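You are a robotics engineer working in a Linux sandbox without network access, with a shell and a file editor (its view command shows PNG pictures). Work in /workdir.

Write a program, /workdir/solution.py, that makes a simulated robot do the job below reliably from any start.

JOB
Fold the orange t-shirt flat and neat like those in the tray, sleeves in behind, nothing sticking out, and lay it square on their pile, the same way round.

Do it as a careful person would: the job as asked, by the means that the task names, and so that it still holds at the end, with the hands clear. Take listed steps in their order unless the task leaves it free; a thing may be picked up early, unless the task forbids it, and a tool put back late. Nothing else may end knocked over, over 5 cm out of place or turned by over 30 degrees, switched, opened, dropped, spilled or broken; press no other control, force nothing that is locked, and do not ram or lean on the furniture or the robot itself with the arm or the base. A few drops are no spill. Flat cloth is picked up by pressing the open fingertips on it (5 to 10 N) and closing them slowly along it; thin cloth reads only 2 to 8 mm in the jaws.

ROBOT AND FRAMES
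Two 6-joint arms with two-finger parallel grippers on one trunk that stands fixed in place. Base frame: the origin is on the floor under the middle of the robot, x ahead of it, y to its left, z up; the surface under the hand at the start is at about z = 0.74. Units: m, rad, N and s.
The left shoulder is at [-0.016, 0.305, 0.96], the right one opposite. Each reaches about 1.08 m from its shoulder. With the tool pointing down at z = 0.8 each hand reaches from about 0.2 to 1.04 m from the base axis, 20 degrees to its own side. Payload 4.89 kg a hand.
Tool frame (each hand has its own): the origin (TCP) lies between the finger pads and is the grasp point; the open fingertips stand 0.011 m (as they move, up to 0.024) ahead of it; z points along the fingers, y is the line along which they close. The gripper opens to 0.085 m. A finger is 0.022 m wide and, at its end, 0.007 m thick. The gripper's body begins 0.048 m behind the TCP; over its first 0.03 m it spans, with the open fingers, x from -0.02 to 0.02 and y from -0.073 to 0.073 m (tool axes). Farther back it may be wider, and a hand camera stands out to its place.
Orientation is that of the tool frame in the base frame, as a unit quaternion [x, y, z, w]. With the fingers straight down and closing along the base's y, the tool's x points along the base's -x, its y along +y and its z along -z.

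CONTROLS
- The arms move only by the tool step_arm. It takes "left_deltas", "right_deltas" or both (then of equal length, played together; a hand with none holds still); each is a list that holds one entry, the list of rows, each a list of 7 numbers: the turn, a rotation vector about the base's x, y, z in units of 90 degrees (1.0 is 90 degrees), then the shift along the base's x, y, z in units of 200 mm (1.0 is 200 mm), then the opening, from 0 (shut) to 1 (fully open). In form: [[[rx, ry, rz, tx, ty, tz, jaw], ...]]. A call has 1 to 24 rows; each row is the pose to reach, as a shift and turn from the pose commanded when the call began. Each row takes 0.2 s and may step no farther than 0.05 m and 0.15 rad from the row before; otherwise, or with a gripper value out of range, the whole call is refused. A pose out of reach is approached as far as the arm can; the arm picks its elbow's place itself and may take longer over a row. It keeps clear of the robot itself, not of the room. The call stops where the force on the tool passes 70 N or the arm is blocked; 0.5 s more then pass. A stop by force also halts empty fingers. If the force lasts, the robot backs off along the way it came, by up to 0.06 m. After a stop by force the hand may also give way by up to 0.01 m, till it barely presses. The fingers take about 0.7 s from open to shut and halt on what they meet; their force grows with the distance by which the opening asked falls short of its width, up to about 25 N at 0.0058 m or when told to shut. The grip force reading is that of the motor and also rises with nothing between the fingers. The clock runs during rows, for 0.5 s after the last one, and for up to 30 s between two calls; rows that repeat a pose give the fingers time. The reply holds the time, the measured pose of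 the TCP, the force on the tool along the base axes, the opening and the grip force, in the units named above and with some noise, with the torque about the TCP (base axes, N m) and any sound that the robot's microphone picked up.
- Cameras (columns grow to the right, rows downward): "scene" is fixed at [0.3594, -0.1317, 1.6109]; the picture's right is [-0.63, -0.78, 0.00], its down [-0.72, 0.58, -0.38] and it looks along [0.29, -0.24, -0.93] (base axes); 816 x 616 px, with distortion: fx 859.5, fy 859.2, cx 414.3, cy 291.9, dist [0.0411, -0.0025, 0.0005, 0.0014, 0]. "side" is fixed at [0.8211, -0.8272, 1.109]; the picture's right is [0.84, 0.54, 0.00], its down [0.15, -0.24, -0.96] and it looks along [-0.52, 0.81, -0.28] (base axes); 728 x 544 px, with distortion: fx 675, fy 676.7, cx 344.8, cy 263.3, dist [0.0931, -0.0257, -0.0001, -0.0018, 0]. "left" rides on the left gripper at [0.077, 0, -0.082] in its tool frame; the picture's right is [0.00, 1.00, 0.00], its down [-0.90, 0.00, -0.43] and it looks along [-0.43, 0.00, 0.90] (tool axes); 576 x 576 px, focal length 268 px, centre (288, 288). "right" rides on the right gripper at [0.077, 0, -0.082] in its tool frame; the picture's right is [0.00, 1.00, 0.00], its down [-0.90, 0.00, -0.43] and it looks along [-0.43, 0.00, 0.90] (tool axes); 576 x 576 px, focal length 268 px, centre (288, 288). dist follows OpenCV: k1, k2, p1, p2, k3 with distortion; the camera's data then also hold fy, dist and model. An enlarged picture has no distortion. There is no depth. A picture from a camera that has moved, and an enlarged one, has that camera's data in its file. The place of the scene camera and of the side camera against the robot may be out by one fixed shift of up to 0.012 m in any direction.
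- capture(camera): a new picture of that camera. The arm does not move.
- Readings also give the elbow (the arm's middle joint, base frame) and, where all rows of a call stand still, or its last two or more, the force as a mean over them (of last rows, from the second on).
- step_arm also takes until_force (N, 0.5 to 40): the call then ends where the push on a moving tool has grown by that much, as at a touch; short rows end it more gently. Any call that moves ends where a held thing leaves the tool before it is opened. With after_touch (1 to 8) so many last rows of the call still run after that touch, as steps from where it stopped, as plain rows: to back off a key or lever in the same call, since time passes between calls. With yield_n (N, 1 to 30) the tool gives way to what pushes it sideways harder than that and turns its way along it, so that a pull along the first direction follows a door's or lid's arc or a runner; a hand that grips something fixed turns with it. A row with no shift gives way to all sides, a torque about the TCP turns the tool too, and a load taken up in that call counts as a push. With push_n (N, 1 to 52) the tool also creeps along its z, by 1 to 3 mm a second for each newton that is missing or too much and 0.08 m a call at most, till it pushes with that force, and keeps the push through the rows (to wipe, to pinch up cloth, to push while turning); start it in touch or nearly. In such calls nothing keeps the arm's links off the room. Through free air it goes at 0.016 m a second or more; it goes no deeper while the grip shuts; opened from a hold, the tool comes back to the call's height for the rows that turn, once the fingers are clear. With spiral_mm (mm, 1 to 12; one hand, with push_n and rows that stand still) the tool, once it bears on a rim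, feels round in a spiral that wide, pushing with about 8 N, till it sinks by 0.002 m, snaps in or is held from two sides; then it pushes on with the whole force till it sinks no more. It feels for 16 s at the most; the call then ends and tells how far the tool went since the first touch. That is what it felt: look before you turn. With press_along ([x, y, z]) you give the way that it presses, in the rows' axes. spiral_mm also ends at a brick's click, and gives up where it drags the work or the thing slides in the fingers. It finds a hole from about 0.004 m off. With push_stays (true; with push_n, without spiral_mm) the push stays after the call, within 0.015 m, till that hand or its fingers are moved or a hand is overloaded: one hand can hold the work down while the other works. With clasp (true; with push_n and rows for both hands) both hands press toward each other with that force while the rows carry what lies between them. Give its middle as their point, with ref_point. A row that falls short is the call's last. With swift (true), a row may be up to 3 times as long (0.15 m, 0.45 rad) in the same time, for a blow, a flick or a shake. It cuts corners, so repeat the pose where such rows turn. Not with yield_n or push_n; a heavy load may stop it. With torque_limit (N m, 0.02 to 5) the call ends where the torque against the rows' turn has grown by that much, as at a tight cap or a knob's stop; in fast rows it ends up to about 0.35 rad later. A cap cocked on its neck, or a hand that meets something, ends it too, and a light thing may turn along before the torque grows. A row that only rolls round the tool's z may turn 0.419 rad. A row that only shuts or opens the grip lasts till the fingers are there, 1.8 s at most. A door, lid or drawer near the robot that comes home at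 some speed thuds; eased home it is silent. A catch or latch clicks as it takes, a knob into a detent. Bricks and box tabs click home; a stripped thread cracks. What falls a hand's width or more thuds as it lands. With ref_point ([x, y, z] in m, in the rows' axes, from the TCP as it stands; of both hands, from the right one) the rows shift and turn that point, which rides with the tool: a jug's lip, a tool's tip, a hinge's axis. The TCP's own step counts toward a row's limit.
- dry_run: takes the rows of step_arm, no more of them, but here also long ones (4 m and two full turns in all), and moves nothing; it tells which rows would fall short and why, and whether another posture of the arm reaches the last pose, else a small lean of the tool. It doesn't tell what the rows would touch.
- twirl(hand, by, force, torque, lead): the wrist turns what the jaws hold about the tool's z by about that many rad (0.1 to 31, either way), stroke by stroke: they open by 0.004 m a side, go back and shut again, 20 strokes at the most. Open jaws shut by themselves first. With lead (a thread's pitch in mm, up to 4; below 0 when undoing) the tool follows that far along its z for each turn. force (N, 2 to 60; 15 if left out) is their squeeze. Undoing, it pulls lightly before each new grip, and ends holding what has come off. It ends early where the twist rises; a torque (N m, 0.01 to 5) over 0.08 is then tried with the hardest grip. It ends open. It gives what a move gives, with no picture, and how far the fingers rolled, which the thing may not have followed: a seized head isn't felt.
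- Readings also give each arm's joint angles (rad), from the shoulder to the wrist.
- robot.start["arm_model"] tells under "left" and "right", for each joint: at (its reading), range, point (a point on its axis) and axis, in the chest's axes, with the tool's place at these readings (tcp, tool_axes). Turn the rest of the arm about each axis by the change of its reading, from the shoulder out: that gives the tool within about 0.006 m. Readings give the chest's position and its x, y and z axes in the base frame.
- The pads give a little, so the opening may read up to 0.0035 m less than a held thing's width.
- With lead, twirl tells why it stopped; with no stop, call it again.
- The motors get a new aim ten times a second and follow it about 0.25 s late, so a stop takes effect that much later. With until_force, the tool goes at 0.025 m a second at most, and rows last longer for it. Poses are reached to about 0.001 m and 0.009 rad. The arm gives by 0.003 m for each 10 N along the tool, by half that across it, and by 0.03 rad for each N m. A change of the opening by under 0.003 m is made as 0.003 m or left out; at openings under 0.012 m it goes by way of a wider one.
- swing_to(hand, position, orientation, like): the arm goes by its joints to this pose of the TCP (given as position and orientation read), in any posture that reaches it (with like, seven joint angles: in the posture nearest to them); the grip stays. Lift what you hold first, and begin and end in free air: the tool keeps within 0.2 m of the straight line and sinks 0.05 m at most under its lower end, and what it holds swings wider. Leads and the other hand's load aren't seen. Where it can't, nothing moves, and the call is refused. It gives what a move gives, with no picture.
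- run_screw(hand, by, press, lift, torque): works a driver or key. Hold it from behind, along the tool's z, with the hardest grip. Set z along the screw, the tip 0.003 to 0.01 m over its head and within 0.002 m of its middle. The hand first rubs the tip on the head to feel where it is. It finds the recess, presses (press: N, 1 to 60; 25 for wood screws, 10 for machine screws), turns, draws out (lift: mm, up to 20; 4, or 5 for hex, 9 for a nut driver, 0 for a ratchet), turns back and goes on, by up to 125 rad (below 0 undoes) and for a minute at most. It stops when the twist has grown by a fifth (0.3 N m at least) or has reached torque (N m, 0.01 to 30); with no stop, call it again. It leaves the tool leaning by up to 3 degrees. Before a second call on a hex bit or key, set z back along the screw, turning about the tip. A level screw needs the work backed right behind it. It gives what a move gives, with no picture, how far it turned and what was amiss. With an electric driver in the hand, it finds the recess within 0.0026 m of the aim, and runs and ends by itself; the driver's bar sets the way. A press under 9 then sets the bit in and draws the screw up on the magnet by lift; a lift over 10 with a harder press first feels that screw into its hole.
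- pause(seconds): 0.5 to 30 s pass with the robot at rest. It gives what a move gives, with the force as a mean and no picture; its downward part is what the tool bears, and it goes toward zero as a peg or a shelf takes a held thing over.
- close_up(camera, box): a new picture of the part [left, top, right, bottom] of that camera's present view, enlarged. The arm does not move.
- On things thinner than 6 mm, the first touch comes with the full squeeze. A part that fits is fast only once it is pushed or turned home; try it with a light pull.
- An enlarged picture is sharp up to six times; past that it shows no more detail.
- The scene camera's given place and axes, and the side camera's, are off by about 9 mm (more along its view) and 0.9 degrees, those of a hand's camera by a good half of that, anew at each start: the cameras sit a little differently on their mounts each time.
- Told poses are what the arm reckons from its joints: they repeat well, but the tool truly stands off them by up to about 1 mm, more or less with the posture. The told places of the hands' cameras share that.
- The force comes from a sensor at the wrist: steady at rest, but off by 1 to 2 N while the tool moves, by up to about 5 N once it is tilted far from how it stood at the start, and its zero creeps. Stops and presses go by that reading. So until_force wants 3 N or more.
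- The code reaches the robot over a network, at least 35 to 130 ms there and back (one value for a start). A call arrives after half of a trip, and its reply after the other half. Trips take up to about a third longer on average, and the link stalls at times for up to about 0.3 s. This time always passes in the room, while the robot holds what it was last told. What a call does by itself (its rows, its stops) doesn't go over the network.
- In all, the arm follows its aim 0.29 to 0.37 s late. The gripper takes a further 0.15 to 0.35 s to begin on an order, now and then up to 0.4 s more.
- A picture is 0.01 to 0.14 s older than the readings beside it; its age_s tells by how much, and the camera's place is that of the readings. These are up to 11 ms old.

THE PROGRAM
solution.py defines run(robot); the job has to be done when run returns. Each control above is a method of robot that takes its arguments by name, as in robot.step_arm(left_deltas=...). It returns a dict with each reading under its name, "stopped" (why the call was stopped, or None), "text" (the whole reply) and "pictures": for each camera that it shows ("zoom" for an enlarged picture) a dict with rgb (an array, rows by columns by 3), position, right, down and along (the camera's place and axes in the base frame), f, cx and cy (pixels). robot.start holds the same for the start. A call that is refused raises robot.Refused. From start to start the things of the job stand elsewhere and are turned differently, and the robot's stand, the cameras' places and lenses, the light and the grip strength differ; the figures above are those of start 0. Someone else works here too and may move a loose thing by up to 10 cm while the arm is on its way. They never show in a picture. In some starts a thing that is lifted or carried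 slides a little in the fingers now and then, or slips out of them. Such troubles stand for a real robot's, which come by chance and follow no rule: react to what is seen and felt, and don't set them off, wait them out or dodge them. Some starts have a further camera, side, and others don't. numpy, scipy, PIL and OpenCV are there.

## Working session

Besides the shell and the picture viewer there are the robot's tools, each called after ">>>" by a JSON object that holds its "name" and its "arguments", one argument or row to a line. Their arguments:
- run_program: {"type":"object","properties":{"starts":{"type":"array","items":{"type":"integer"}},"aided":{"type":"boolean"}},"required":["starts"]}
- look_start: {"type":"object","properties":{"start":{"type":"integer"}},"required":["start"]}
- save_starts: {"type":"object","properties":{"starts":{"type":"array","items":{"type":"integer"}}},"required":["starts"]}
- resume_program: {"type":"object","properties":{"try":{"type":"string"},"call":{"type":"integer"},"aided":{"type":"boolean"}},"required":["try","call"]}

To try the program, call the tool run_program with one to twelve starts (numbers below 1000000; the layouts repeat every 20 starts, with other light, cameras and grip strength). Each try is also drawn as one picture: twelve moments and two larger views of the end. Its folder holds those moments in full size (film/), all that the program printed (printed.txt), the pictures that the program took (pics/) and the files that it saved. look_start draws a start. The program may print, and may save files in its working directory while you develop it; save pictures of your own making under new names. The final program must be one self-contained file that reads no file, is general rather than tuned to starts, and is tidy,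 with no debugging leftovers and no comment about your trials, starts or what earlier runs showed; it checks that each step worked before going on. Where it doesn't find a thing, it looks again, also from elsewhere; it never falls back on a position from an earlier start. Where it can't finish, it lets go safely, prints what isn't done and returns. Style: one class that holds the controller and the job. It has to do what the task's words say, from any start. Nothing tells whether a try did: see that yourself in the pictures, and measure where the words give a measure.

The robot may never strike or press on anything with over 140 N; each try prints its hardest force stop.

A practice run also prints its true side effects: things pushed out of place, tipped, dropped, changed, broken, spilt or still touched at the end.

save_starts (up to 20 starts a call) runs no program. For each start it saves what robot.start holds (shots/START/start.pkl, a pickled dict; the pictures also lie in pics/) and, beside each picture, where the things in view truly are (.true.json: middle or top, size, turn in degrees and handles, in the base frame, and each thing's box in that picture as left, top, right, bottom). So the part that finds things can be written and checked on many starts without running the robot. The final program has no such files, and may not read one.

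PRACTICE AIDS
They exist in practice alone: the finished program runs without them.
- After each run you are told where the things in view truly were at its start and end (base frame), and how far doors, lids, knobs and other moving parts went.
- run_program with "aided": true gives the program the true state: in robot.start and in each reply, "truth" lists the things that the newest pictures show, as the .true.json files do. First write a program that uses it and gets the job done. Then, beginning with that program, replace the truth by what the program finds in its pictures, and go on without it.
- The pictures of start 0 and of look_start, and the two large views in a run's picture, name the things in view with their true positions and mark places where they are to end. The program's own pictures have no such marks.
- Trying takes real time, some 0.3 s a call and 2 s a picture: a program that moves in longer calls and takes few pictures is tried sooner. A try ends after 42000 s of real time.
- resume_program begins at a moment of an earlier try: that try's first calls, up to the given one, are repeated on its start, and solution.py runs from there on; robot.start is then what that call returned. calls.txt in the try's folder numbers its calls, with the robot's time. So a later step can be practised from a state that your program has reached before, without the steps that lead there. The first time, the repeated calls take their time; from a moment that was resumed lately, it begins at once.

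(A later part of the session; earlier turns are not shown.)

```bash
cd /workdir && cat src/c_vision.py
```

```text
    # ------------------------------------------------------------------ seeing the table

    def photo(self, xy, height=0.55, yaw=0.0):
        """A picture from the right hand, with the point xy in the middle of what the fingers leave free."""
        spot, base = dict(xy=np.asarray(xy), h=height, yaw=yaw, jaw=1.0, lean=np.zeros(2)), self.shoulder["right"][:2]
        for _ in range(12):
            position, turn = self.tool_pose("right", spot)
            eye, ray = position + turn.apply([0.077, 0, -0.082]), turn.apply([-0.12, 0, 1])
            spot["xy"] = spot["xy"] + 0.35 * (xy - (eye + ray * (self.table - eye[2]) / ray[2])[:2])
        spot["xy"] = base + heading(bearing(spot["xy"] - base)) * np.clip(length_of(spot["xy"] - base), TOO_NEAR + 0.02, 0.95)
        self.travel("right", dict(spot, speed=0.6), dict(rows=1))
        return self.snap()

    def snap(self):
        return self.robot.capture(camera="right")["pictures"]["right"]

    @staticmethod
    def camera(picture, mount):
        axes = np.column_stack([picture["right"], picture["down"], picture["along"]])
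        return picture["position"] + axes @ mount[3:], axes @ Rotation.from_rotvec(mount[:3]).as_matrix()

    def flatten(self, picture, h=0.003):
        """A picture warped onto the map at height h: what is seen, brightness, and two colour ratios."""
        eye, axes = self.camera(picture, self.mount)
        lens = [[picture["f"], 0, picture["cx"] - 0.5], [0, picture["f"], picture["cy"] - 0.5], [0, 0, 1]]
        warp = lens @ axes.T @ [[0, -CELL, FAR - eye[0]], [-CELL, 0, LEFT - eye[1]], [0, 0, self.table + h - eye[2]]]
        free = np.zeros(picture["rgb"].shape[:2], np.float32)
        free[2:320, 2:-2] = 1
        free[320:470, 205:-205] = self.at["right"]["jaw"] > 0.9
        layers = np.dstack([cv2.GaussianBlur(picture["rgb"].astype(np.float32), (0, 0), 0.6), free])
        flat = cv2.warpPerspective(layers, warp, MAP_SIZE, flags=cv2.INTER_LINEAR | cv2.WARP_INVERSE_MAP)
        red, green, blue = np.moveaxis(np.log(flat[..., :3] + 4), -1, 0)
        seen, tint = flat[..., 3] > 0.99, np.zeros(2) if self.tint is None else self.tint
        return dict(seen=seen, light=green, warm=(red - green - tint[0]) * seen, yellow=(green - blue - tint[1]) * seen)

    def learn_tint(self, picture):
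        """Take the commonest colour under the camera for the table's."""
        view = self.flatten(picture)
        near = view["seen"] & disc(self.middle, 0.25)
        colours = np.column_stack([view["warm"][near], view["yellow"][near]])
        tint = np.median(colours, axis=0)
        for radius in (0.15, 0.08, 0.05):
            tint = np.median(colours[length_of(colours - tint) < radius], axis=0)
        self.tint = tint

    @staticmethod
    def orange(view):
        """Cloth, told strictly from the wood of the tray."""
        return view["warm"] + 0.5 * view["yellow"] > 0.62

    def wood(self, view):
        return morphed((view["warm"] > 0.1) & (view["yellow"] > 0.17) & ~self.orange(view), cv2.MORPH_OPEN, 0.006)

    def tray_mask(self, margin):
        return drawn(placed(self.tray, rectangle(self.tray_size + 2 * margin)))

    def survey(self):
        """Map the table's edge, the tray and the other things on the table; returns the cloth beside the tray."""
        bare, wood, cloth = (np.zeros(MAP_SIZE[::-1], bool) for _ in range(3))
        for shift in ((0, 0), (0, -0.35), (0.05, 0.3), (0.15, 0)):
            picture = self.photo(self.middle + shift)
            if self.tint is None:
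                self.learn_tint(picture)
            view = self.flatten(picture)
            plain = view["seen"] & (abs(view["warm"]) < 0.055) & (abs(view["yellow"]) < 0.09)
            bare |= morphed(morphed(plain, cv2.MORPH_CLOSE, 0.002), cv2.MORPH_OPEN, 0.008)
            wood |= self.wood(view)
            cloth |= self.orange(view)
        if self.edge is None:
            patch = points_of(largest(morphed(bare, cv2.MORPH_OPEN, 0.02)))
            if len(patch) * CELL ** 2 < 0.3:
                self.tint = None
                raise RuntimeError("the table was not found")
            self.edge = depth_in(drawn(cv2.boxPoints(cv2.minAreaRect(patch.astype(np.float32)))))
        top = self.edge > 0
        self.fit_tray(wood & top & ~bare)
        cloth = largest(cloth & top & ~self.tray_mask(0.008))
        things = morphed(top & ~bare & ~self.tray_mask(0.02) & ~morphed(cloth, cv2.MORPH_DILATE, 0.008), cv2.MORPH_OPEN, 0.025)
        if self.room is not None:
            things |= (self.room < -0.01) & cloth
        self.room = -depth_in(hulls([patch for patch in patches(things) if cv2.contourArea(patch) * CELL ** 2 > 0.01])) - 0.01
        return cloth

    @staticmethod
    def box(mask, toward):
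        """The box whose sides best follow a patch's outline: a frame at its middle, about along toward, and its two sizes."""
        outline = points_of(rim_of(mask))
        centre, size, angle = cv2.minAreaRect(outline.astype(np.float32))
        quarters = int(np.round(wrap(toward - np.radians(angle)) / QUARTER))
        guess = [*centre, toward + wrap(np.radians(angle) - toward, QUARTER), *(size[::-1] if quarters % 2 else size)]
        fit = least_squares(lambda box: np.max(abs(within(box[:3], outline)) - box[3:] / 2, axis=1), guess, loss="soft_l1", f_scale=0.002)
        return fit.x[:3], fit.x[3:] + CELL

    def fit_tray(self, wood):
        mask = hulls(patches(morphed(wood, cv2.MORPH_CLOSE, 0.02))[:1])
        if area(mask) < 0.05:
            raise RuntimeError("the tray was not found")
        self.tray, self.tray_size = self.box(mask, 0.0 if self.tray is None else self.tray[2])

    def find_tray(self):
        """Look at the tray from straight above; returns the picture."""
        for _ in range(3):
            expected = self.tray[:2]
            picture = self.photo(expected + (0.03, 0), 0.42)
            self.fit_tray(self.wood(self.flatten(picture, 0.012)) & (self.edge > -0.01) & disc(expected, 0.34))
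            if length_of(self.tray[:2] - expected) < 0.04:
                break
        return picture

    def pile_in(self, view):
        return largest(morphed(self.orange(view) & self.tray_mask(0.03), cv2.MORPH_OPEN, 0.004))

    def calibrate(self):
        """Sight the pile's emblem from many poses, to find the camera's true mount and the pile's height."""
        centre, sightings = self.tray[:2], []
        pan = self.reach("right", centre, 0.0)[0]
        for height, yaw, shift in ((0.45, 0, (0, 0)), (0.45, 1.5, (0.1, 0.1)), (0.2, 2.6, (0, 0)), (0.2, 0.5, (0, 0)),
                                   (0.2, -1.5, (0, 0)), (0.4, -2.6, (0.08, 0)), (0.35, -1.2, (0.15, 0)), (0.35, 0.3, (0, 0.18)),
                                   (0.35, 0, (0.05, -0.15))):
            picture = self.photo(centre + shift, height, pan + yaw)
            view = self.flatten(picture, self.pile_top)
            emblem = largest(self.print_in(view, morphed(self.pile_in(view), cv2.MORPH_CLOSE, 0.02)))
            if area(emblem) > 0.002 and not np.any(morphed(emblem, cv2.MORPH_DILATE, 0.01) & ~view["seen"]):
                eye, axes = self.camera(picture, self.mount)
                ray = (joined(points_of(emblem).mean(0), self.table + self.pile_top) - eye) @ axes
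                sightings.append((picture, ray[:2] / ray[2]))
        if len(sightings) < 6:
            raise RuntimeError("the pile was not seen well enough")

        def misses(guess):
            cameras = [self.camera(picture, guess[:6]) for picture, _ in sightings]
            rays = np.array([(guess[6:] - eye) @ axes for eye, axes in cameras])
            errors = rays[:, :2] / rays[:, 2:] - [ray for _, ray in sightings]
            return np.append(errors / 0.0015, guess[:6] / np.repeat([0.008, 0.005], 3))

        fit = least_squares(misses, [*self.mount, *centre, self.table + self.pile_top], loss="soft_l1", x_scale=0.01)
        if np.percentile(abs(fit.fun[:-6]), 90) > 5:
            raise RuntimeError("the pile moved while it was sighted")
        self.mount, self.pile_top = fit.x[:6], fit.x[8] - self.table

    def find_pile(self):
        """Measure where the pile lies in the tray; returns its frame, at its middle and pointing to the collar."""
        view = self.flatten(self.find_tray(), self.pile_top)
        pile = self.pile_in(view)
        shirt = self.print_frame(view, morphed(pile, cv2.MORPH_CLOSE, 0.02)) if area(pile) > 0.03 else None
        if shirt is None:
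            raise RuntimeError("the pile was not found")
        frame, self.pile_size = self.box(pile, shirt[2])
        self.pile = joined(within(self.tray, frame[:2]), (frame[2] + shirt[2]) / 2 - self.tray[2])
        return shifted(self.tray, *self.pile)

    # ------------------------------------------------------------------ seeing the shirt

    def cloth_in(self, view):
        """The shirt's outline in a view."""
        usable = view["seen"] & (self.edge > 0) & ~self.tray_mask(0.008)
        return largest(morphed(usable & (view["warm"] > 0.27) & (view["yellow"] > 0.15), cv2.MORPH_CLOSE, 0.003))

    def look(self, cloth, height=0.55, h=0.003):
        """Look at the shirt, which is thought to cover a patch, and move on until all of it is in the picture."""
        for _ in range(3):
            if area(cloth) < 0.008:
                break
            points = points_of(cloth)
            view = self.flatten(self.photo((points.min(0) + points.max(0)) / 2, height), h)
            view["cloth"] = cloth = self.cloth_in(view)
            if not np.any(morphed(cloth, cv2.MORPH_DILATE, 0.006) & ~view["seen"]):
                break
            height += 0.03
        if area(cloth) < 0.008:
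            raise RuntimeError("the shirt was not found on the table")
        return dict(view, points=points_of(cloth), h=h)

    def confirm(self, view, xy):
        """Check, from over a grip, that the shirt still lies as it did in a view."""
        now = self.flatten(self.snap(), view["h"])
        cloth = self.cloth_in(now)
        gone = morphed(view["cloth"] & ~cloth & now["seen"] & disc(xy, 0.15), cv2.MORPH_OPEN, 0.012)
        if area(gone) > 0.25 * area(view["cloth"] & now["seen"] & disc(xy, 0.15)) or not np.any(cloth & disc(xy, 0.006)):
            raise RuntimeError("the shirt has moved")

    @staticmethod
    def print_in(view, cloth):
        """The white print on a patch of cloth."""
        return morphed(morphed(cloth, cv2.MORPH_ERODE, 0.005) & (view["warm"] < 0.3) & (view["yellow"] < 0.25), cv2.MORPH_OPEN, 0.002)

    def print_frame(self, view, cloth):
        """The shirt's frame as its print tells it, or None unless both emblem and lettering show in full."""
        emblem = largest(self.print_in(view, cloth))
        if area(emblem) < 0.003:
            return None
        centre = points_of(emblem).mean(0)
        ring = morphed(cloth, cv2.MORPH_ERODE, 0.005) & disc(centre, 0.1) & ~morphed(emblem, cv2.MORPH_DILATE, 0.006)
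        ground = np.median(view["warm"][ring])
        letters = points_of(ring & (view["warm"] < 0.7 * ground))
        if len(letters) * CELL ** 2 < 0.0005:
            return None
        angle = bearing(centre - np.median(letters, axis=0))
        for _ in range(2):
            local = within(joined(centre, angle), letters)
            local = local[abs(local[:, 0] + 0.058) < 0.022]
            if len(local) < 50 or np.ptp(local[:, 1]) < 0.1:
                return None
            angle -= np.arctan(np.polyfit(local[:, 1], local[:, 0], 1)[0])
        return shifted(joined(centre, angle), -EMBLEM)

    def evidence(self, view):
        """How well each place round the shirt suits each kind of probe, by the probe's direction, on a grid of double cells."""
        square = view["points"].mean(0) + grid(*[np.arange(-300, 300) * CELL] * 2).reshape(600, 600, 2)
        cloth, light = sampled(view["cloth"], square), sampled(view["light"], square)
        white = sampled(self.print_in(view, view["cloth"]), square)
        soft = cv2.GaussianBlur(cloth.astype(np.float32), (0, 0), 3)
        outward = np.arctan2(*np.gradient(-soft)[::-1])
        rim = rim_of(cloth) & (sampled(self.edge, square) > 0.006)
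        inner = morphed(cloth, cv2.MORPH_ERODE, 0.008) & ~morphed(white, cv2.MORPH_DILATE, 0.008)

        def near(mask, sigma):
            distance = cv2.distanceTransform((~mask).astype(np.uint8), cv2.DIST_L2, 3)[::2, ::2]
            return np.exp(-(np.minimum(distance, 50) * CELL / sigma) ** 2 / 2)

        angles, dips = np.arange(BINS) * 2 * np.pi / BINS, []
        for angle in angles[:BINS // 2]:
            across, along = within(np.array([0, 0, angle]), grid(*[np.arange(-12, 13)] * 2)).T.reshape(2, 25, 25)
            bands = [np.exp(-((across - shift) / 0.8) ** 2 / 2 - (along / 5) ** 2 / 2) for shift in (-2.5, 0, 2.5)]
            before, on, after = (cv2.filter2D(light, -1, band / band.sum()) for band in bands)
            dips.append(np.minimum(before, after) - on)
        least = np.maximum(3 * np.median(abs(np.array(dips)[:, inner])), 0.8 * np.max(dips, axis=0))
        return dict(rim=[near(rim & (abs(wrap(outward - angle)) < 0.3), 0.009) for angle in angles],
                    seam=[near(inner & (dip >= least), 0.007) for dip in dips] * 2,
                    white=[near(white, 0.008)] * BINS, cloth=[soft[::2, ::2]] * BINS, corner=square[0, 0])

    @staticmethod
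    def match(evidence, kind, rows, frame, steps):
        """The summed evidence for probes of the pattern, for a frame shifted by up to so many grid steps each way."""
        middles = np.round((placed(frame, rows[:, :2]) - evidence["corner"]) / (2 * CELL)).astype(int)
        turns = np.round((rows[:, 2] + frame[2]) * BINS / (2 * np.pi)).astype(int) % BINS
        return sum(evidence[kind][turn][i - steps:i + steps + 1, j - steps:j + steps + 1]
                   for (i, j), turn in zip(np.clip(middles, steps, 299 - steps), turns))

    @staticmethod
    def peak(scores):
        """The best of the scores that match gives, and the shift that it stands for."""
        return scores.max(), (np.array(np.unravel_index(scores.argmax(), scores.shape)) - len(scores) // 2) * 2 * CELL

    def fit_shirt(self, view):
        """Add to a view the frame (at the hem's middle, pointing to the collar) where the pattern fits best, and its score."""
        view["evidence"] = evidence = self.evidence(view)
        kinds = [("rim", probes(HEM_AND_SIDE), 1.0), ("rim", probes(SLEEVE), 0.5), ("rim", probes(YOKE), 1.3),
                 ("seam", np.vstack([probes(seam) for seam in SEAMS]), 0.9), ("white", joined(mirrored(PRINT), 0.0), 1.2),
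                 ("cloth", probes(BEYOND, step=0.025), -1.5)]

        def fitted(frame, steps):
            score, shift = self.peak(sum(weight * self.match(evidence, kind, rows, frame, steps) for kind, rows, weight in kinds))
            return score, frame + joined(shift, 0.0)

        fits = [fitted(shifted(joined(view["points"].mean(0), angle), -0.25), 40) for angle in np.radians(np.arange(0, 360, 3))]
        middle = shifted(max(fits, key=lambda fit: fit[0])[1], 0.25)
        fits = [fitted(shifted(middle + (0, 0, turn), -0.25), 3) for turn in np.radians(np.arange(-2, 2.1, 0.5))]
        view["score"], view["frame"] = max(fits, key=lambda fit: fit[0])

    def corners(self, view):
        """The shirt's corners that lie open to be pinched, by name and side: the grip, and how doubtful it is."""
        frame, found = view["frame"], {}
        local = within(frame, view["points"])
        for side in (1, -1):
            for name, line in (("hem", [(0, 0.07), (0, 0.168), (0.1, 0.171)]), ("shoulder", YOKE[:4])):
                rows = probes(line, [side], 0.008)
                strayed = length_of(grid(*[np.arange(-7, 8) * 2 * CELL] * 2)).reshape(15, 15)
                score, shift = self.peak(self.match(view["evidence"], "rim", rows, frame, 7) / len(rows) - 5 * strayed)
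                if score > 0.55 and (name == "hem" or view["score"] > 42):
                    found[name, side] = shifted(frame, *grip_of(name, side)) + joined(shift, 0.0), 3 * (1 - score)
            sleeve = local[(side * local[:, 1] > 0.15) & (local[:, 0] > 0.2)]
            if len(sleeve):
                grip, blunt = self.tip(view["points"], placed(frame, sleeve[np.argmax(sleeve @ heading(side * 0.9))]))
                if blunt < 0.4 and length_of(within(frame, grip[:2]) - (0.36, side * 0.23)) < 0.1:
                    found["cuff", side] = grip, 3 * lack(0.25, blunt)
        return found

    @staticmethod
    def tip(points, end):
        """The grip for the tip of cloth that ends at a point, and how blunt that tip is."""
        near = points[length_of(points - end) < 0.05]
        way = bearing(end - near.mean(0))
        return shifted(joined(end, way), -0.025, 0, QUARTER), len(near) * CELL ** 2 / (np.pi * 0.05 ** 2)
```

```bash
cd /workdir && cat src/d_spread.py
```

```text
    # ------------------------------------------------------------------ laying the shirt out with both hands

    @staticmethod
    def hold(span, drop, spots=None):
        """How the hands hold the shirt, which is taut at about span and hangs down by drop, once they have pinched it at some spots."""
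        hold = dict(span=span, half=span / 2, drop=drop, splay=0.0, twist=dict.fromkeys(HANDS, 0.0))
        if spots:
            frame = between(spots["right"]["xy"], spots["left"]["xy"])
            hold.update(spots=spots, frame=frame, twist={hand: spots[hand]["yaw"] - frame[2] for hand in HANDS})
        return hold

    @staticmethod
    def lifting(hold, end, sense):
        """The stations from the pinch up to the hang, for a lay that drags to the left (sense 1) or right of the hands' line."""
        spots, start = hold["spots"], shifted(end, 0, -sense * (hold["drop"] + 0.025))
        slack = dict(hold, half=min(hold["span"], length_of(spots["left"]["xy"] - spots["right"]["xy"])) / 2)
        return [spots, {hand: dict(spot, h=max(spot["h"], 0.08), jaw=0, speed=0.24) for hand, spot in spots.items()}] + [
            abreast(hold["frame"] + share * (start - hold["frame"]), slack, rise * (hold["drop"] + 0.04), speed=0.35)
            for share, rise in ((0.1, 0.65), (0.35, 1), (0.7, 1), (1, 1))]

    def lowering(self, hold, end, sense):
        """The stations from the hang down to the table."""
        drop = hold["drop"]
        return [abreast(shifted(end, 0, -sense * behind), hold, h, sense * lean, speed=speed) for behind, h, lean, speed in (
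            (drop + 0.025, drop + 0.005, 0, 0.2), (drop / 2 + 0.012, drop / 2 + 0.005, 0.15, 0.24), (0.045, 0.036, 0.4, 0.24),
            (0, 0.018, 0.5, 0.12))] + self.leaving(end, hold, sense, 0.018)

    @staticmethod
    def leaving(end, hold, sense, h):
        """Stations that open the leaning hands and draw them off the held edge, so that it falls flat."""
        return [abreast(shifted(end, 0, sense * ahead), hold, h + rise, sense * 0.5, jaw=0.4, rows=rows, speed=speed)
                for ahead, rise, rows, speed in ((0.002, 0, 3, 0.2), (0.004, 0, 2, 0.2), (0.03, 0.04, 1, 0.15), (0.03, 0.145, 1, 0.24))]

    def lay(self, name, hold, end, sense, view=None):
        """Pinch the shirt with the hands that do not hold it yet, hang it, pull it taut, and draw it down onto the table."""
        self.history.append(name)
        turns = self.rehearse(self.lifting(hold, end, sense) + self.lowering(hold, end, sense), self.tray)[1]
        up = self.turned(self.lifting(hold, end, sense), turns)
        self.pinch({hand: spot for hand, spot in up[0].items() if spot["jaw"] > 0}, view, 0.0025 if "waist" in name else 0.001)
        self.move(up[1:])
        self.check_hold(HANDS)
        start = between(self.at["right"]["xy"], self.at["left"]["xy"])
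        self.move([{hand: dict(xy=placed(start, (-INWARD[hand] * (hold["span"] / 2 + 0.045), 0)), speed=0.1) for hand in HANDS}], until_force=3)
        self.check_hold(HANDS)
        half = length_of(self.at["left"]["xy"] - self.at["right"]["xy"]) / 2 - 0.004
        self.hanging(2 * half)
        self.move(self.turned(self.lowering(dict(hold, half=half), end, sense), turns))
        self.ends = placed(end, [(half, 0), (-half, 0)])
        self.park()

    def hanging(self, span):
        pass

    # ------------------------------------------------------------------ choosing the next lay

    def shared(self, first, second):
        """The spots for the right hand to take one grip and the left another, and the cost: infinite where there is no room."""
        spots = dict(left=self.spot_for("left", second), right=self.spot_for("right", first))
        room = self.rehearse([spots, {hand: dict(spot, h=TRANSIT) for hand, spot in spots.items()}], self.tray)[0]
        room = np.min([room, *(sampled(self.edge, spot["xy"]) - 0.015 for spot in spots.values())], axis=0)
        return spots, np.where(room > 0, 15 * lack(room, 0.025) + 0.5 * length_of(spots["left"]["lean"]), np.inf)

    def pinches(self, grips):
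        """The ways to take the shirt by two of some grips: their names, the side of the hands' line that it lies on, the spots, the cost."""
        for (first, second, same, poor), side in itertools.product(HOLDS, (1, -1)):
            pair = [(first, side), (second, side * same)]
            for right, left in [pair, pair[::-1]][:1 + (first != second)] * all(key in grips for key in pair):
                spots, cost = self.shared(grips[right][0], grips[left][0])
                if first == "waist":
                    cost = cost + sum(5 * lack(0.35, abs(np.cos(spot["yaw"] - grips[left][0][..., 2]))) for spot in spots.values())
                bulk = np.sign(within(between(grip_of(*right)[:2], grip_of(*left)[:2]), (0.3, 0))[1])
                yield (right[0], left[0]), bulk, spots, cost + poor + grips[right][1] + grips[left][1]

    @staticmethod
    def hung(names):
        """For the shirt in two hands: the span, the drop, and the outline and the frame that it is laid out with, as (along, behind)."""
        right, left = grip_of(names[0], 1)[:2], grip_of(names[1], -1 if names[0] == names[1] else 1)[:2]
        line, outline = between(right, left), mirrored(SLEEVE[2:3] * (names[0] != names[1]) + BODY)
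        mirror = (1, np.sign(within(line, (0.3, 0))[1]))
        cloth, axis = within(line, outline) * mirror, within(line, [(0, 0), (1, 0)]) * mirror
        return length_of(right - left) + 0.1 * (names == ("cuff", "cuff")), cloth[:, 1].max(), joined(cloth[:, :1], abs(cloth[:, 1]) - 0.015), axis

    def lay_places(self, span, drop, cloth, sense, trays):
        """The frames that the hands may end a lay in, and their costs.  cloth is given as (along the hands' line, behind it)."""
        ends = grid(np.arange(0.24, 1.0, 0.02), np.arange(-0.6, 0.25, 0.02), np.radians(np.arange(-40, 221, 10)))
        for hand, (behind, h) in itertools.product(HANDS, ((-0.03, 0.06), (drop + 0.025, drop + 0.04))):
            ends = ends[self.spare(hand, placed(ends, (-INWARD[hand] * span / 2, -sense * behind)), h) > 0]
        ground, held = (placed(ends[:, None], np.multiply(points, (1, -sense))) for points in (cloth, [(span / 2, 0), (-span / 2, 0)]))
        free, top = np.min([sampled(self.room, ground)] + [self.tray_gap(ground, tray) for tray in trays], axis=0), sampled(self.edge, ground)
        costs = 10 * lack(free, 0.02).max(1) + 30 * lack(free, 0).max(1) + 20 * lack(sampled(self.edge, held), 0.04).max(1)
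        costs += 15 * lack(top, 0.01).mean(1) + 15 * lack(0.2, np.mean(top < 0, 1))
        strains = np.zeros(len(ends))
        for count, part in ((3000, slice(0, None, 5)), (400, slice(None))):
            order = np.argsort(costs + strains)[:count]
            ends, costs = ends[order], costs[order]
            room = self.rehearse(self.lowering(self.hold(span, drop), ends, sense)[part], self.tray)[0]
            strains = np.where(room > 0, 20 * lack(room, 0.03), np.inf)
        return ends, costs + strains

    def outlook(self, pinches, up):
        """What it will cost at best to get a shirt that lies face up, or not, into half by way of one of some pinches."""
        return np.min([np.minimum(15.0, cost + min(self.plans[names, sense, up == (sense != bulk)][1].min() for sense in (1, -1)))
                       for names, bulk, _, cost in pinches if up or "waist" not in names], axis=0)

    def foresee(self):
        """Plan the lays for every hold, each with what it will cost from there until the shirt lies in half."""
        lays = {}
        for names, sense in itertools.product({hold[:2][::way] for hold in HOLDS for way in (1, -1)}, (1, -1)):
            span, drop, cloth, axis = self.hung(names)
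            ends, costs = self.half_places(sense) if "waist" in names else self.lay_places(span, drop, cloth, sense, [self.tray])
            self.plans[names, sense, False] = ends, costs + np.inf
            self.plans[names, sense, True] = ends, costs + (0 if "waist" in names else np.inf)
            if "waist" not in names:
                hem, toward = (placed(ends, point * (1, -sense)) for point in axis)
                frames = joined(hem, bearing(toward - hem))
                grips = {key: (shifted(frames, *grip_of(*key)), 0.0) for key in itertools.product(GRIPS, (1, -1))}
                lays[names, sense] = ends, costs, list(self.pinches(grips))
        for _, ((names, sense), (ends, costs, pinches)), up in itertools.product(range(4), lays.items(), (True, False)):
            self.plans[names, sense, up] = ends, costs + 1 + self.outlook(pinches, up)

    def options(self, grips, up):
        """The lays by two of some grips, for a shirt that lies face up or not, or either way (None)."""
        for (names, bulk, spots, cost), sense in itertools.product(self.pinches(grips), (1, -1)):
            name = " and ".join(sorted(names))
            cost += 0.6 * (self.history[-1:] == [name]) + 0.3 * self.history[-4:].count(name)
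            plans = [self.plans[names, sense, face == (sense != bulk)] for face in (True, False) if up in (face, None)]
            yield name, self.hold(*self.hung(names)[:2], spots), sense, plans[0][0], cost + np.mean([plan[1] for plan in plans], axis=0)

    def best_lay(self, options):
        """The cheapest lay that the arms have room for, as (name, hold, end, sense); None if there is none."""
        least, best = np.inf, None
        for name, hold, sense, ends, costs in sorted(options, key=lambda option: option[-1].min()):
            if costs.min() < least:
                order = np.argsort(costs + 0.03 * abs(ends[:, 2] - hold["frame"][2]))[:150]
                room = self.rehearse(self.lifting(hold, ends[order], sense) + self.lowering(hold, ends[order], sense), self.tray)[0]
                costs = np.where(room > -0.003, costs[order] + 10 * lack(room, 0.02) + 0.03 * abs(ends[order, 2] - hold["frame"][2]), np.inf)
                if costs.min() < least:
                    least, best = costs.min(), (name, hold, ends[order[costs.argmin()]], sense)
        self.chose(least, best)
        return best

    def chose(self, *best):
        pass

    # ------------------------------------------------------------------ spreading

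    def lane(self):
        """The left and the right end of a free stretch of table that both arms reach."""
        lanes = grid(np.arange(0.3, 0.9, 0.02), np.arange(-0.5, 0.15, 0.02), np.radians(np.arange(70, 171, 10)))
        ground, ends = placed(lanes[:, None], grid(np.linspace(-0.28, 0.28, 7), (-0.11, 0.11))), placed(lanes[:, None], [(0.23, 0), (-0.23, 0)])
        free = np.min([sampled(self.edge, ground), sampled(self.room, ground), self.tray_gap(ground, self.tray)], axis=0)
        cost = lack(free, 0.04).max(1) + 0.01 * abs(lanes[:, 2] - QUARTER)
        for hand in HANDS:
            cost += 3 * lack(self.spare(hand, ends, 0.58), 0.06).max(1)
        return ends[cost.argmin()]

    def draw_out(self, hand, start, end, low):
        """Hang the shirt from one hand and draw it down along the table."""
        self.go(hand, dict(h=max(self.at[hand]["h"], 0.15), speed=0.4), dict(xy=start, h=0.58, lean=(0, 0), speed=0.5), dict(rows=2),
                dict(xy=end, h=low, speed=0.36))

    def tip_grip(self, hand, points, score):
        """The spot that pinches the best tip of cloth that a hand can get at."""
        free = np.min([sampled(self.edge, points) + 0.02, sampled(self.room, points) - 0.03, self.tray_gap(points, self.tray),
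                       self.spare(hand, points, 0.0) - 0.02], axis=0)
        return self.spot_for(hand, self.tip(points, points[np.argmax(score - 5 * lack(free, 0.03))])[0])

    def take_tip(self, hand, spot, start, end, view=None):
        stations = self.prepared([{hand: spot}, {hand: dict(spot, xy=start, h=0.58)}, {hand: dict(spot, xy=end, h=0.1)}], self.tray)
        self.pinch(stations[0], view)

    def open_up(self, view):
        """Hang the shirt by a tip, twice over, to bring out two far corners; then lay it out by those."""
        (left_end, right_end), points = self.lane(), view["points"]
        tries = self.history.count("tips")
        self.history.append("tips")
        away = points - points.mean(0)
        spot = self.tip_grip("right", points, length_of(away) + 0.3 * min(tries, 1) * away @ heading(2.4 * tries))
        self.take_tip("right", spot, left_end, right_end, view)
        self.draw_out("right", left_end, right_end, 0.05)
        self.release(["right"])
        points = self.look(disc((left_end + right_end) / 2, 0.1), 0.5)["points"]
        self.park("right")
        self.take_tip("left", self.tip_grip("left", points, length_of(points - right_end)), right_end, left_end)
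        self.draw_out("left", right_end, left_end, 0.11)
        self.check_hold(["left"])
        points = points_of(self.cloth_in(self.flatten(self.photo(right_end, 0.4))))
        if len(points) < 500:
            raise RuntimeError("the trailing tip was not seen")
        spots = dict(left=dict(self.at["left"]), right=self.tip_grip("right", points, length_of(points - left_end)))
        hold, options = self.hold(0.52, 0.35, spots), []
        for sense in (1, -1):
            ends, costs = self.lay_places(0.52, 0.35, mirrored([(0, 0.25), (0.12, 0.23), (0.24, 0.12), (0.32, 0.03), (0.1, 0.08)])[:, ::-1], sense, [self.tray])
            pinches = [pinch for side in (1, -1) for pinch in self.pinches({("hem", 1): (shifted(ends, 0, -sense * 0.28), 0.0),
                                                                            ("cuff", 1): (shifted(ends, side * 0.23, 0, QUARTER), 0.0)})]
            options.append(("ends", hold, sense, ends, costs + (self.outlook(pinches, True) + self.outlook(pinches, False)) / 2))
        lay = self.best_lay(options)
        if lay is None:
            raise RuntimeError("there is no room to lay the shirt out")
        self.lay(*lay)

    def apex_options(self, view):
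        """The lays by the tip that trailed and by one of the ends that the shirt was last held by."""
        points = view["points"]
        apex = self.tip(points, points[np.argmax(abs(within(between(*self.ends[::-1]), points)[:, 1]))])[0]
        for end in self.ends:
            grip, blunt = self.tip(points, points[np.argmin(length_of(points - 2 * end + points.mean(0)))])
            yield from self.options({("hem", 1): (apex, 1.0), ("cuff", 1): (grip, 3 * blunt)}, None)

    def spread(self, view):
        """Lay the shirt out once more, in the way that promises most; in the end that is by its waist."""
        self.foresee()
        recent, options = self.history[-5:], []
        if view["score"] > (35 if "tips" in recent else 45):
            up = area(self.print_in(view, view["cloth"]) & disc(placed(view["frame"], (EMBLEM, 0)), 0.06)) > 0.001
            grips = {(name, side): (grip, doubt + 0.4 * (name != "cuff" and any(length_of(grip[:2] - end) < 0.07 for end in self.ends)))
                     for (name, side), (grip, doubt) in self.corners(view).items()}
            options += self.options({**grips, **self.waist_grips(view)}, up if up or view["score"] > 50 else None)
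        if recent[-1:] == ["ends"]:
            options += self.apex_options(view)
        lay = self.best_lay(options)
        if lay is None:
            self.open_up(view)
        else:
            self.lay(*lay, view)
```

```bash
cd /workdir && cat src/e_fold.py src/z_dev.py
```

```text
    # ------------------------------------------------------------------ folding in half

    @staticmethod
    def extent(local, axis, at):
        """From where to where the cloth reaches along one axis of a frame, at a place on the other."""
        band = local[abs(local[:, 1 - axis] - at) < 0.004, axis]
        return np.array([band.min(), band.max()]) if len(band) else np.zeros(2)

    def cloth_within(self, view, frame, length):
        """The cloth's points in a frame, with those of a body so long that would hang over the table's edge."""
        body = grid(np.arange(0, length, CELL), np.arange(-0.168, 0.169, CELL))
        return np.vstack([within(frame, view["points"]), body[sampled(self.edge, placed(frame, body)) < 0.004]])

    def waist_grips(self, view):
        """The grips for folding the shirt in half, by name and side; none unless it lies face up and is flat there."""
        frame = self.print_frame(view, view["cloth"])
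        if frame is None:
            return {}
        skew = wrap(view["frame"][2] - frame[2])
        frame = shifted(shifted(frame, EMBLEM, 0, 0.6 * skew * (abs(skew) < 0.1)), -EMBLEM)
        local = self.cloth_within(view, frame, 0.43)
        sides = np.array([self.extent(local, 1, u) * (-1, 1) for u in (0.1, 0.13, 0.16, 0.19, 0.22)])
        ends = np.array([self.extent(local, 0, v) for v in (-0.11, 0, 0.11)])
        if sides.min() < 0.152 or sides[:3].max() > 0.2 or ends[:, 0].max() > 0.055 or ends[:, 1].min() < 0.385:
            return {}
        along, across, _ = GRIPS["waist"]
        return {("waist", side): (shifted(frame, along, side * min(across + 0.005, edge - 0.024)), 0.0)
                for side, edge in zip((-1, 1), sides[2:].min(0))}

    def half_places(self, sense):
        """The frames to end a lay by the waist in, so that the halved shirt can be lifted onto the pile, and their costs."""
        berth = self.plan_berth()
        cloth = mirrored([(-0.02, 0.06), (-0.02, 0.172), (0.04, 0.2), (0.13, 0.205), (0.22, 0.17), (0.225, 0.06), (0.1, 0.06)])[:, ::-1]
        ends, costs = self.lay_places(2 * GRIPS["waist"][1], 0.24, cloth, sense, [self.tray, (self.tray + berth) / 2, berth])
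        room = self.rehearse(self.side_stations(shifted(ends, 0, sense * 0.02, -sense * QUARTER), 0.194, 0.24, berth), None)[0]
        room = np.minimum(room, self.tray_gap(placed(ends[:, None], cloth * (1, -sense)), berth).min(1) + 0.02)
        return ends, np.where(room > 0, costs + 30 * lack(room, 0.025), np.inf)

    def halved(self, view):
        """For a shirt that lies neatly in half: the frame at its fold, how far its shoulder is from that, and its length.  Else None."""
        frame = self.print_frame(view, view["cloth"])
        if frame is None:
            return None
        local, across = within(frame, view["points"]), np.arange(-0.12, 0.13, 0.02)
        fold = np.array([self.extent(local, 0, v)[0] for v in across])
        slope, middle = np.polyfit(across, fold, 1)
        half = shifted(shifted(frame, EMBLEM + 0.04, 0, -slope), middle - EMBLEM - 0.04)
        local = self.cloth_within(view, half, 0.235)
        length = max(self.extent(local, 0, v)[1] for v in across[1:-1])
        crooked = abs(slope) > 0.1 or np.std(fold - slope * across) > 0.005 or abs(middle - GRIPS["waist"][0]) > 0.022
        if crooked or not 0.222 < length < 0.268 or min(self.extent(local, 1, 0.03) * (-1, 1)) < 0.145:
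            return None
        return half, 0.426 - middle, length

    # ------------------------------------------------------------------ the tray

    def plan_berth(self, cloth=None):
        """Where to slide the tray so that both hands can work over the pile: clear of some cloth, or no farther than need be."""
        home = self.tray if self.tray_home is None else self.tray_home
        distance, turn, slant = grid(np.arange(0, 0.6, 0.015), (-0.36, -0.24, -0.12, 0, 0.12), (-0.08, 0, 0.08)).T
        trays = joined(home[:2] + distance[:, None] * heading(home[2] + QUARTER + turn / 2 + slant), home[2] + turn)
        corners = placed(trays[:, None], rectangle(self.tray_size))
        sides = placed(trays[:, None], [(0, side * (self.tray_size[1] / 2 + 0.04)) for side in (1, -1)])
        free = np.min([sampled(self.room, corners).min(1) - 0.02, sampled(self.room, sides).min(1) - 0.06, distance - 0.8 * abs(turn),
                       sampled(self.edge, trays[:, :2]) - min(0.13, sampled(self.edge, home[:2]) - 0.02),
                       self.spare("right", sides, 0.0).min(1) + 0.02], axis=0)
        trays, corners = trays[free >= 0], corners[free >= 0]
        if not len(trays):
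            raise RuntimeError("the tray has no room to slide")
        room = self.rehearse(self.side_stations(None, 0.194, 0.24, trays), None)[0]
        cost = corners[:, :, 1].max(1) + 12 * lack(room, 0.018)
        if cloth is not None:
            gaps = [self.tray_gap(cloth[::20], on_the_way[:, None]).min(1) for on_the_way in (trays, (trays + home) / 2)]
            cost += 8 * lack(room, 0.03) + 20 * lack(np.minimum(*gaps), 0.012)
        return trays[cost.argmin()]

    def slide_tray(self, goal):
        """Push the tray with two fingertips until it stands at a goal."""
        for _ in range(4):
            self.find_tray()
            miss, turn = goal[:2] - self.tray[:2], wrap(goal[2] - self.tray[2])
            side = int(np.round(wrap(bearing(miss) - self.tray[2] - turn / 2) / QUARTER))
            if length_of(miss) < (0.012 if side % 2 else 0.025):
                break
            turn = np.clip(turn, *np.array([-1, 1]) * length_of(miss) / 0.7)
            way, behind = self.tray[2] + side * QUARTER, self.tray_size[side % 2] / 2 + 0.011
            course = way + turn / 2 + np.clip(wrap(bearing(miss) - way - turn / 2), -0.15, 0.15)

            def pushing(share, back, h, speed):
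                xy = self.tray[:2] + share * (miss @ heading(course)) * heading(course - (1 - share) * turn / 2)
                yaw = way + share * turn
                return {"right": dict(xy=xy - (behind + back) * heading(yaw), h=h, yaw=yaw, jaw=1.0, lean=np.zeros(2), speed=speed)}

            stations = [pushing(0, 0.025, TRANSIT, 0.5), pushing(0, 0.025, 0.1, 0.24), pushing(0, 0.025, -0.008, 0.1), pushing(0, -0.005, -0.008, 0.06)]
            stations += [pushing(share, 0, -0.008, 0.1) for share in (0.25, 0.5, 0.75, 1)] + [pushing(1, 0.015, -0.008, 0.1), pushing(1, 0.015, TRANSIT, 0.24)]
            room, turns = self.rehearse(stations, None)
            if room < -0.025:
                break
            stations = self.turned(stations, turns)
            self.travel("right", *(station["right"] for station in stations[:2]))
            if self.move(stations[2:3], until_force=6) and self.at["right"]["h"] > -0.002:
                continue
            self.move(stations[3:])
            self.tray = joined(self.tray[:2] + (miss @ heading(course)) * heading(course), self.tray[2] + turn)
        if length_of(goal[:2] - self.tray[:2]) > 0.04:
            raise RuntimeError("the tray could not be slid into place")

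    def return_tray(self):
        if self.tray_home is not None:
            self.slide_tray(self.tray_home)
            self.tray_home = None

    # ------------------------------------------------------------------ onto the pile

    def side_stations(self, half, shoulder, length, tray):
        """The stations that take a halved shirt by the line of its left side's fold and lay it on the pile.

        The left flap turns under as it is lifted.  The right one lands first, and the rest is brought back
        over it.  Without half, the frame at the shirt's fold, only the stations over the pile are given.
        """
        def line(frame, across):
            return between(placed(frame, (shoulder, across)), placed(frame, (0.02, across)))

        hold, top = dict(half=shoulder / 2 - 0.007, splay=0.12, twist=dict.fromkeys(HANDS, 0.0)), self.pile_top
        goal = shifted(shifted(tray, *self.pile), -length / 2)
        over, end = line(goal, SIDE_FOLD - 0.004), line(goal, SIDE_FOLD - 0.018)
        stations = [abreast(over, hold, top + 0.39, speed=0.3), abreast(over, hold, top + 0.385, speed=0.2, rows=3)]
        stations += [abreast(line(goal, across), hold, top + h, -lean, speed=speed) for across, h, lean, speed in (
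            (-SIDE_FOLD - 0.008, 0.197, 0, 0.2), (0.03 - SIDE_FOLD, 0.165, 0, 0.15), (0, 0.1, 0.2, 0.15),
            (SIDE_FOLD - 0.045, 0.045, 0.4, 0.15), (SIDE_FOLD - 0.018, 0.022, 0.5, 0.12))] + self.leaving(end, hold, -1, top + 0.022)
        if half is None:
            return stations
        pinch = abreast(line(half, SIDE_FOLD), dict(hold, half=hold["half"] - 0.003), 0.003, jaw=0.5)
        return [{hand: self.levelled(hand, spot) for hand, spot in pinch.items()}, abreast(line(half, SIDE_FOLD - 0.01), hold, 0.08, speed=0.2),
                abreast(line(half, 0), hold, top + 0.39, speed=0.3), abreast((line(half, 0) + over) / 2, hold, top + 0.39, speed=0.3)] + stations

    def stack(self, view):
        """Slide the tray in, and fold the halved shirt's sides under while laying it on the pile."""
        tries = self.history[-3:].count("side")
        self.history.append("side")
        self.find_pile()
        berth = self.plan_berth(view["points"])
        if self.tray_home is None:
            self.tray_home = self.tray
        self.slide_tray(berth)
        self.find_pile()
        view = self.look(view["cloth"], 0.42, 0.006)
        shape = self.halved(view)
        if shape is None:
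            raise RuntimeError("the halved shirt has been disturbed")
        half, shoulder, length = shape
        stations = self.prepared(self.side_stations(half, shoulder - 0.015 * tries, length, self.tray), None)
        self.pinch(stations[0], view, 0.005 - 0.001 * tries)
        self.move(stations[1:5])
        self.check_hold(HANDS)
        self.hanging(0.0)
        self.move(stations[5:])
        self.park()

    def neat_on_pile(self):
        return True

    # ------------------------------------------------------------------ the job

    def get_ready(self, cloth):
        """Feel the table's height, true up the camera, and measure the pile."""
        spots = points_of((self.edge > 0.08) & (self.room > 0.1) & (depth_in(cloth | self.tray_mask(0.0)) < -0.12))
        if not len(spots):
            raise RuntimeError("no bare table was found")
        self.feel_table(spots[np.argmin(lack(self.spare("right", spots, 0.0), 0.2) + 0.1 * length_of(spots - self.middle))])
        self.calibrate()
        self.find_pile()
        self.edge = None

    def let_go(self):
        """Leave the hands empty, with the shirt on the table."""
        shut = [hand for hand in HANDS if self.at[hand]["jaw"] < 0.1]
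        carrying = [hand for hand in shut if self.reading[hand + "_width"] > 0.001 and self.at[hand]["h"] > 0.06][-1:]
        if len(shut) > len(carrying):
            self.release([hand for hand in shut if hand not in carrying])
        for hand in carrying:
            self.park("left" if hand == "right" else "right")
            self.draw_out(hand, *self.lane()[::int(INWARD[hand])], 0.06)
            self.release([hand])
        self.park()

    def advance(self):
        """Do the step that the shirt's state calls for; True when the job is done."""
        cloth = self.survey()
        if self.pile is None:
            self.get_ready(cloth)
            cloth = self.survey()
        view = self.look(cloth)
        self.fit_shirt(view)
        if self.halved(view) and self.history[-3:] != ["side"] * 3:
            self.stack(view)
            done = self.neat_on_pile()
            self.return_tray()
            return done
        if self.tray_home is not None:
            self.return_tray()
            return False
        self.spread(view)
        return False

    def run(self):
        for _ in range(30):
            try:
                self.let_go()
                if self.advance():
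                    return
            except RuntimeError as trouble:
                self.troubled(trouble)

    def troubled(self, trouble):
        print("Trying again:", trouble)


import os, time, json, pickle, traceback
LIMIT = 6500
class Tap:
    def __init__(self, robot, dev): self.r, self.d, self.start, self.Refused = robot, dev, robot.start, robot.Refused
    def __getattr__(self, name):
        def call(**kw):
            d = self.d
            try: r = getattr(self.r, name)(**kw)
            except self.r.Refused as e:
                d.log("REFUSED", name, e); raise
            d.calls += 1
            if name in ("capture", "close_up"):
                d.truth = {t["name"]: t for t in r.get("truth", [])[::-1]}
                d.pic = d.npic = d.npic + 1
                k, p = next(iter(r["pictures"].items()))
                if d.save: cv2.imwrite("p%03d.jpg" % d.npic, p["rgb"][..., ::-1], [1, 95])
                d.meta.append(dict(n=d.npic, call=d.calls, cam=k, stage=d.stage, truth=d.truth, mount=d.mount, table=d.table, tray=d.tray, jaw=d.at["right"]["jaw"], **{a: b for a, b in p.items() if a != "rgb"}))
            else:
                dt = r["time"] - d.now; d.now = r["time"]
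                n = len(next(v for k, v in kw.items() if "deltas" in k)[0]) if name == "step_arm" else 0
                short = " SHORT:" + r["text"][:200].replace("\n", " ") if "short" in r.get("text", "") else ""
                d.log("  #%d %s rows %d dt %.1f %s" % (d.calls, ",".join(k[:7] for k in kw), n, dt, (r["stopped"] or "")[:110] + short),
                      *["| %s %s w%.4f F%s" % (h[0], np.round(r[h + "_position"], 3).tolist(), r[h + "_width"], np.round(r[h + "_wrist_force"], 1).tolist()) for h in HANDS if h + "_deltas" in kw])
            return r
        return call

class Dev(ShirtFolder):
    save = True
    def __init__(self, robot):
        self.t0 = time.time(); self.now = 0; self.calls = self.npic = 0; self.meta = []; self.stage = "start"; self.truth = {}
        self.number = int(os.getcwd().split("start")[-1].split("_")[0]); self.file = open("log.txt", "w")
        super().__init__(Tap(robot, self))
    def log(self, *a):
        print("[%6.1f %5.0f]" % (self.now, time.time() - self.t0), *a, file=self.file, flush=True)
    def tee(self):
        t = self.truth.get("orange t-shirt")
        return t and "corners %s neck %s open %s top %s" % (t["own_corners"], t["neck"], t["lies_open"], t["top_z"])
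    def dump(self):
        with open("meta.pkl", "wb") as f: pickle.dump(dict(meta=self.meta, tint=self.tint), f)
    def mark(self, tag, **more):
        self.meta[-1].update(more, tag=tag); self.log("PIC", self.npic, tag, self.tee()); self.dump()
    def extra(self, tag="extra"):
        if "side" in self.robot.start["pictures"]: self.robot.capture(camera="side"); self.mark(tag)
    def confirm(self, view, xy):
        try: super().confirm(view, xy)
        finally: self.mark("hover", xy=xy)
    def hanging(self, span):
        self.log("span %.3f" % span); self.extra("hang")
    def chose(self, cost, best):
        if best is None: return self.log("CHOSE nothing")
        name, hold, end, sense = best
        self.stage = name.replace(" and ", "+")
        self.log("CHOSE %s cost %.2f from %.0f end %s line %.0f drag %.0f" % (name, cost, np.degrees(hold["frame"][2]), np.round(end[:2], 3), np.degrees(end[2]), np.degrees(end[2] + sense * QUARTER)))
    def fit_shirt(self, view):
        super().fit_shirt(view); self.mark("judge", judge=(view["frame"], view["score"]), centre=view["points"].mean(0))
        self.log("JUDGE", np.round(view["frame"], 3), "score %.0f" % view["score"], {"%s%+d" % k: round(float(v[1]), 2) for k, v in self.corners(view).items()},
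                 "print", self.print_frame(view, view["cloth"]) is not None, "waist", bool(self.waist_grips(view)), "halved", self.halved(view))
    def advance(self):
        if self.save:
            state = {k: v for k, v in vars(self).items() if k in ("table", "at", "middle", "mount", "tint", "tray", "tray_size", "tray_home", "pile", "pile_size", "pile_top", "history", "ends", "shoulder")}
            state["top"] = None if self.edge is None else np.packbits(self.edge > 0)
            with open("state%d.pkl" % self.calls, "wb") as f: pickle.dump(state, f)
        self.log("ADVANCE after call", self.calls)
        if time.time() - self.t0 > LIMIT and self.history[-1:] != ["waist and waist"]: raise SystemError("out of time")
        return super().advance()
    def troubled(self, trouble):
        self.log("TROUBLE", trouble); self.troubles = getattr(self, "troubles", 0) + 1
    def calibrate(self):
        super().calibrate(); self.log("CAL", np.round(np.degrees(self.mount[:3]), 2), np.round(self.mount[3:] * 1000, 1), "table %.4f top %.4f" % (self.table, self.pile_top))
    def find_pile(self):
        out = super().find_pile(); self.mark("pile", frame=out, box=(-0.2, 0.2, -0.2, 0.2), level=self.pile_top); t = self.truth.get("folded club shirt"); u = self.truth.get("shirt tray")
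        self.log("PILE", np.round(out[:2], 3), "%.1f" % np.degrees(out[2]), np.round(self.pile_size, 3), t and (t["centre"], t["yaw"]), "tray", np.round(self.tray, 3), np.round(self.tray_size, 3), u and (u["centre"], u["yaw"])); return out
    def slide_tray(self, goal):
        self.log("SLIDE", np.round(self.tray, 3), "to", np.round(goal, 3)); super().slide_tray(goal); self.log("SLID", np.round(self.tray, 3))
    def open_up(self, view):
        self.stage = "tips"; self.log("OPEN"); super().open_up(view)
    def stack(self, view):
        self.stage = "stack"; self.log("STACK"); super().stack(view)
    def neat_on_pile(self):
        pile = shifted(self.tray, *self.pile)
        for height, yaw in ((0.32, 0.0), (0.16, -1.57)):
            self.photo(pile[:2], height, yaw); self.mark("final", frame=pile, box=(-0.2, 0.2, -0.2, 0.2), level=self.pile_top + 0.015)
        self.extra("final")
        out = super().neat_on_pile(); self.log("NEAT", out, self.truth.get("orange t-shirt")); return out

def run(robot):
    d = Dev(robot)
    try: d.run()
    except Exception as e:
        d.log(traceback.format_exc()); print("CRASH", repr(e)[:150])
    print(" ".join(h.replace(" and ", "+") for h in d.history)); d.dump()
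```

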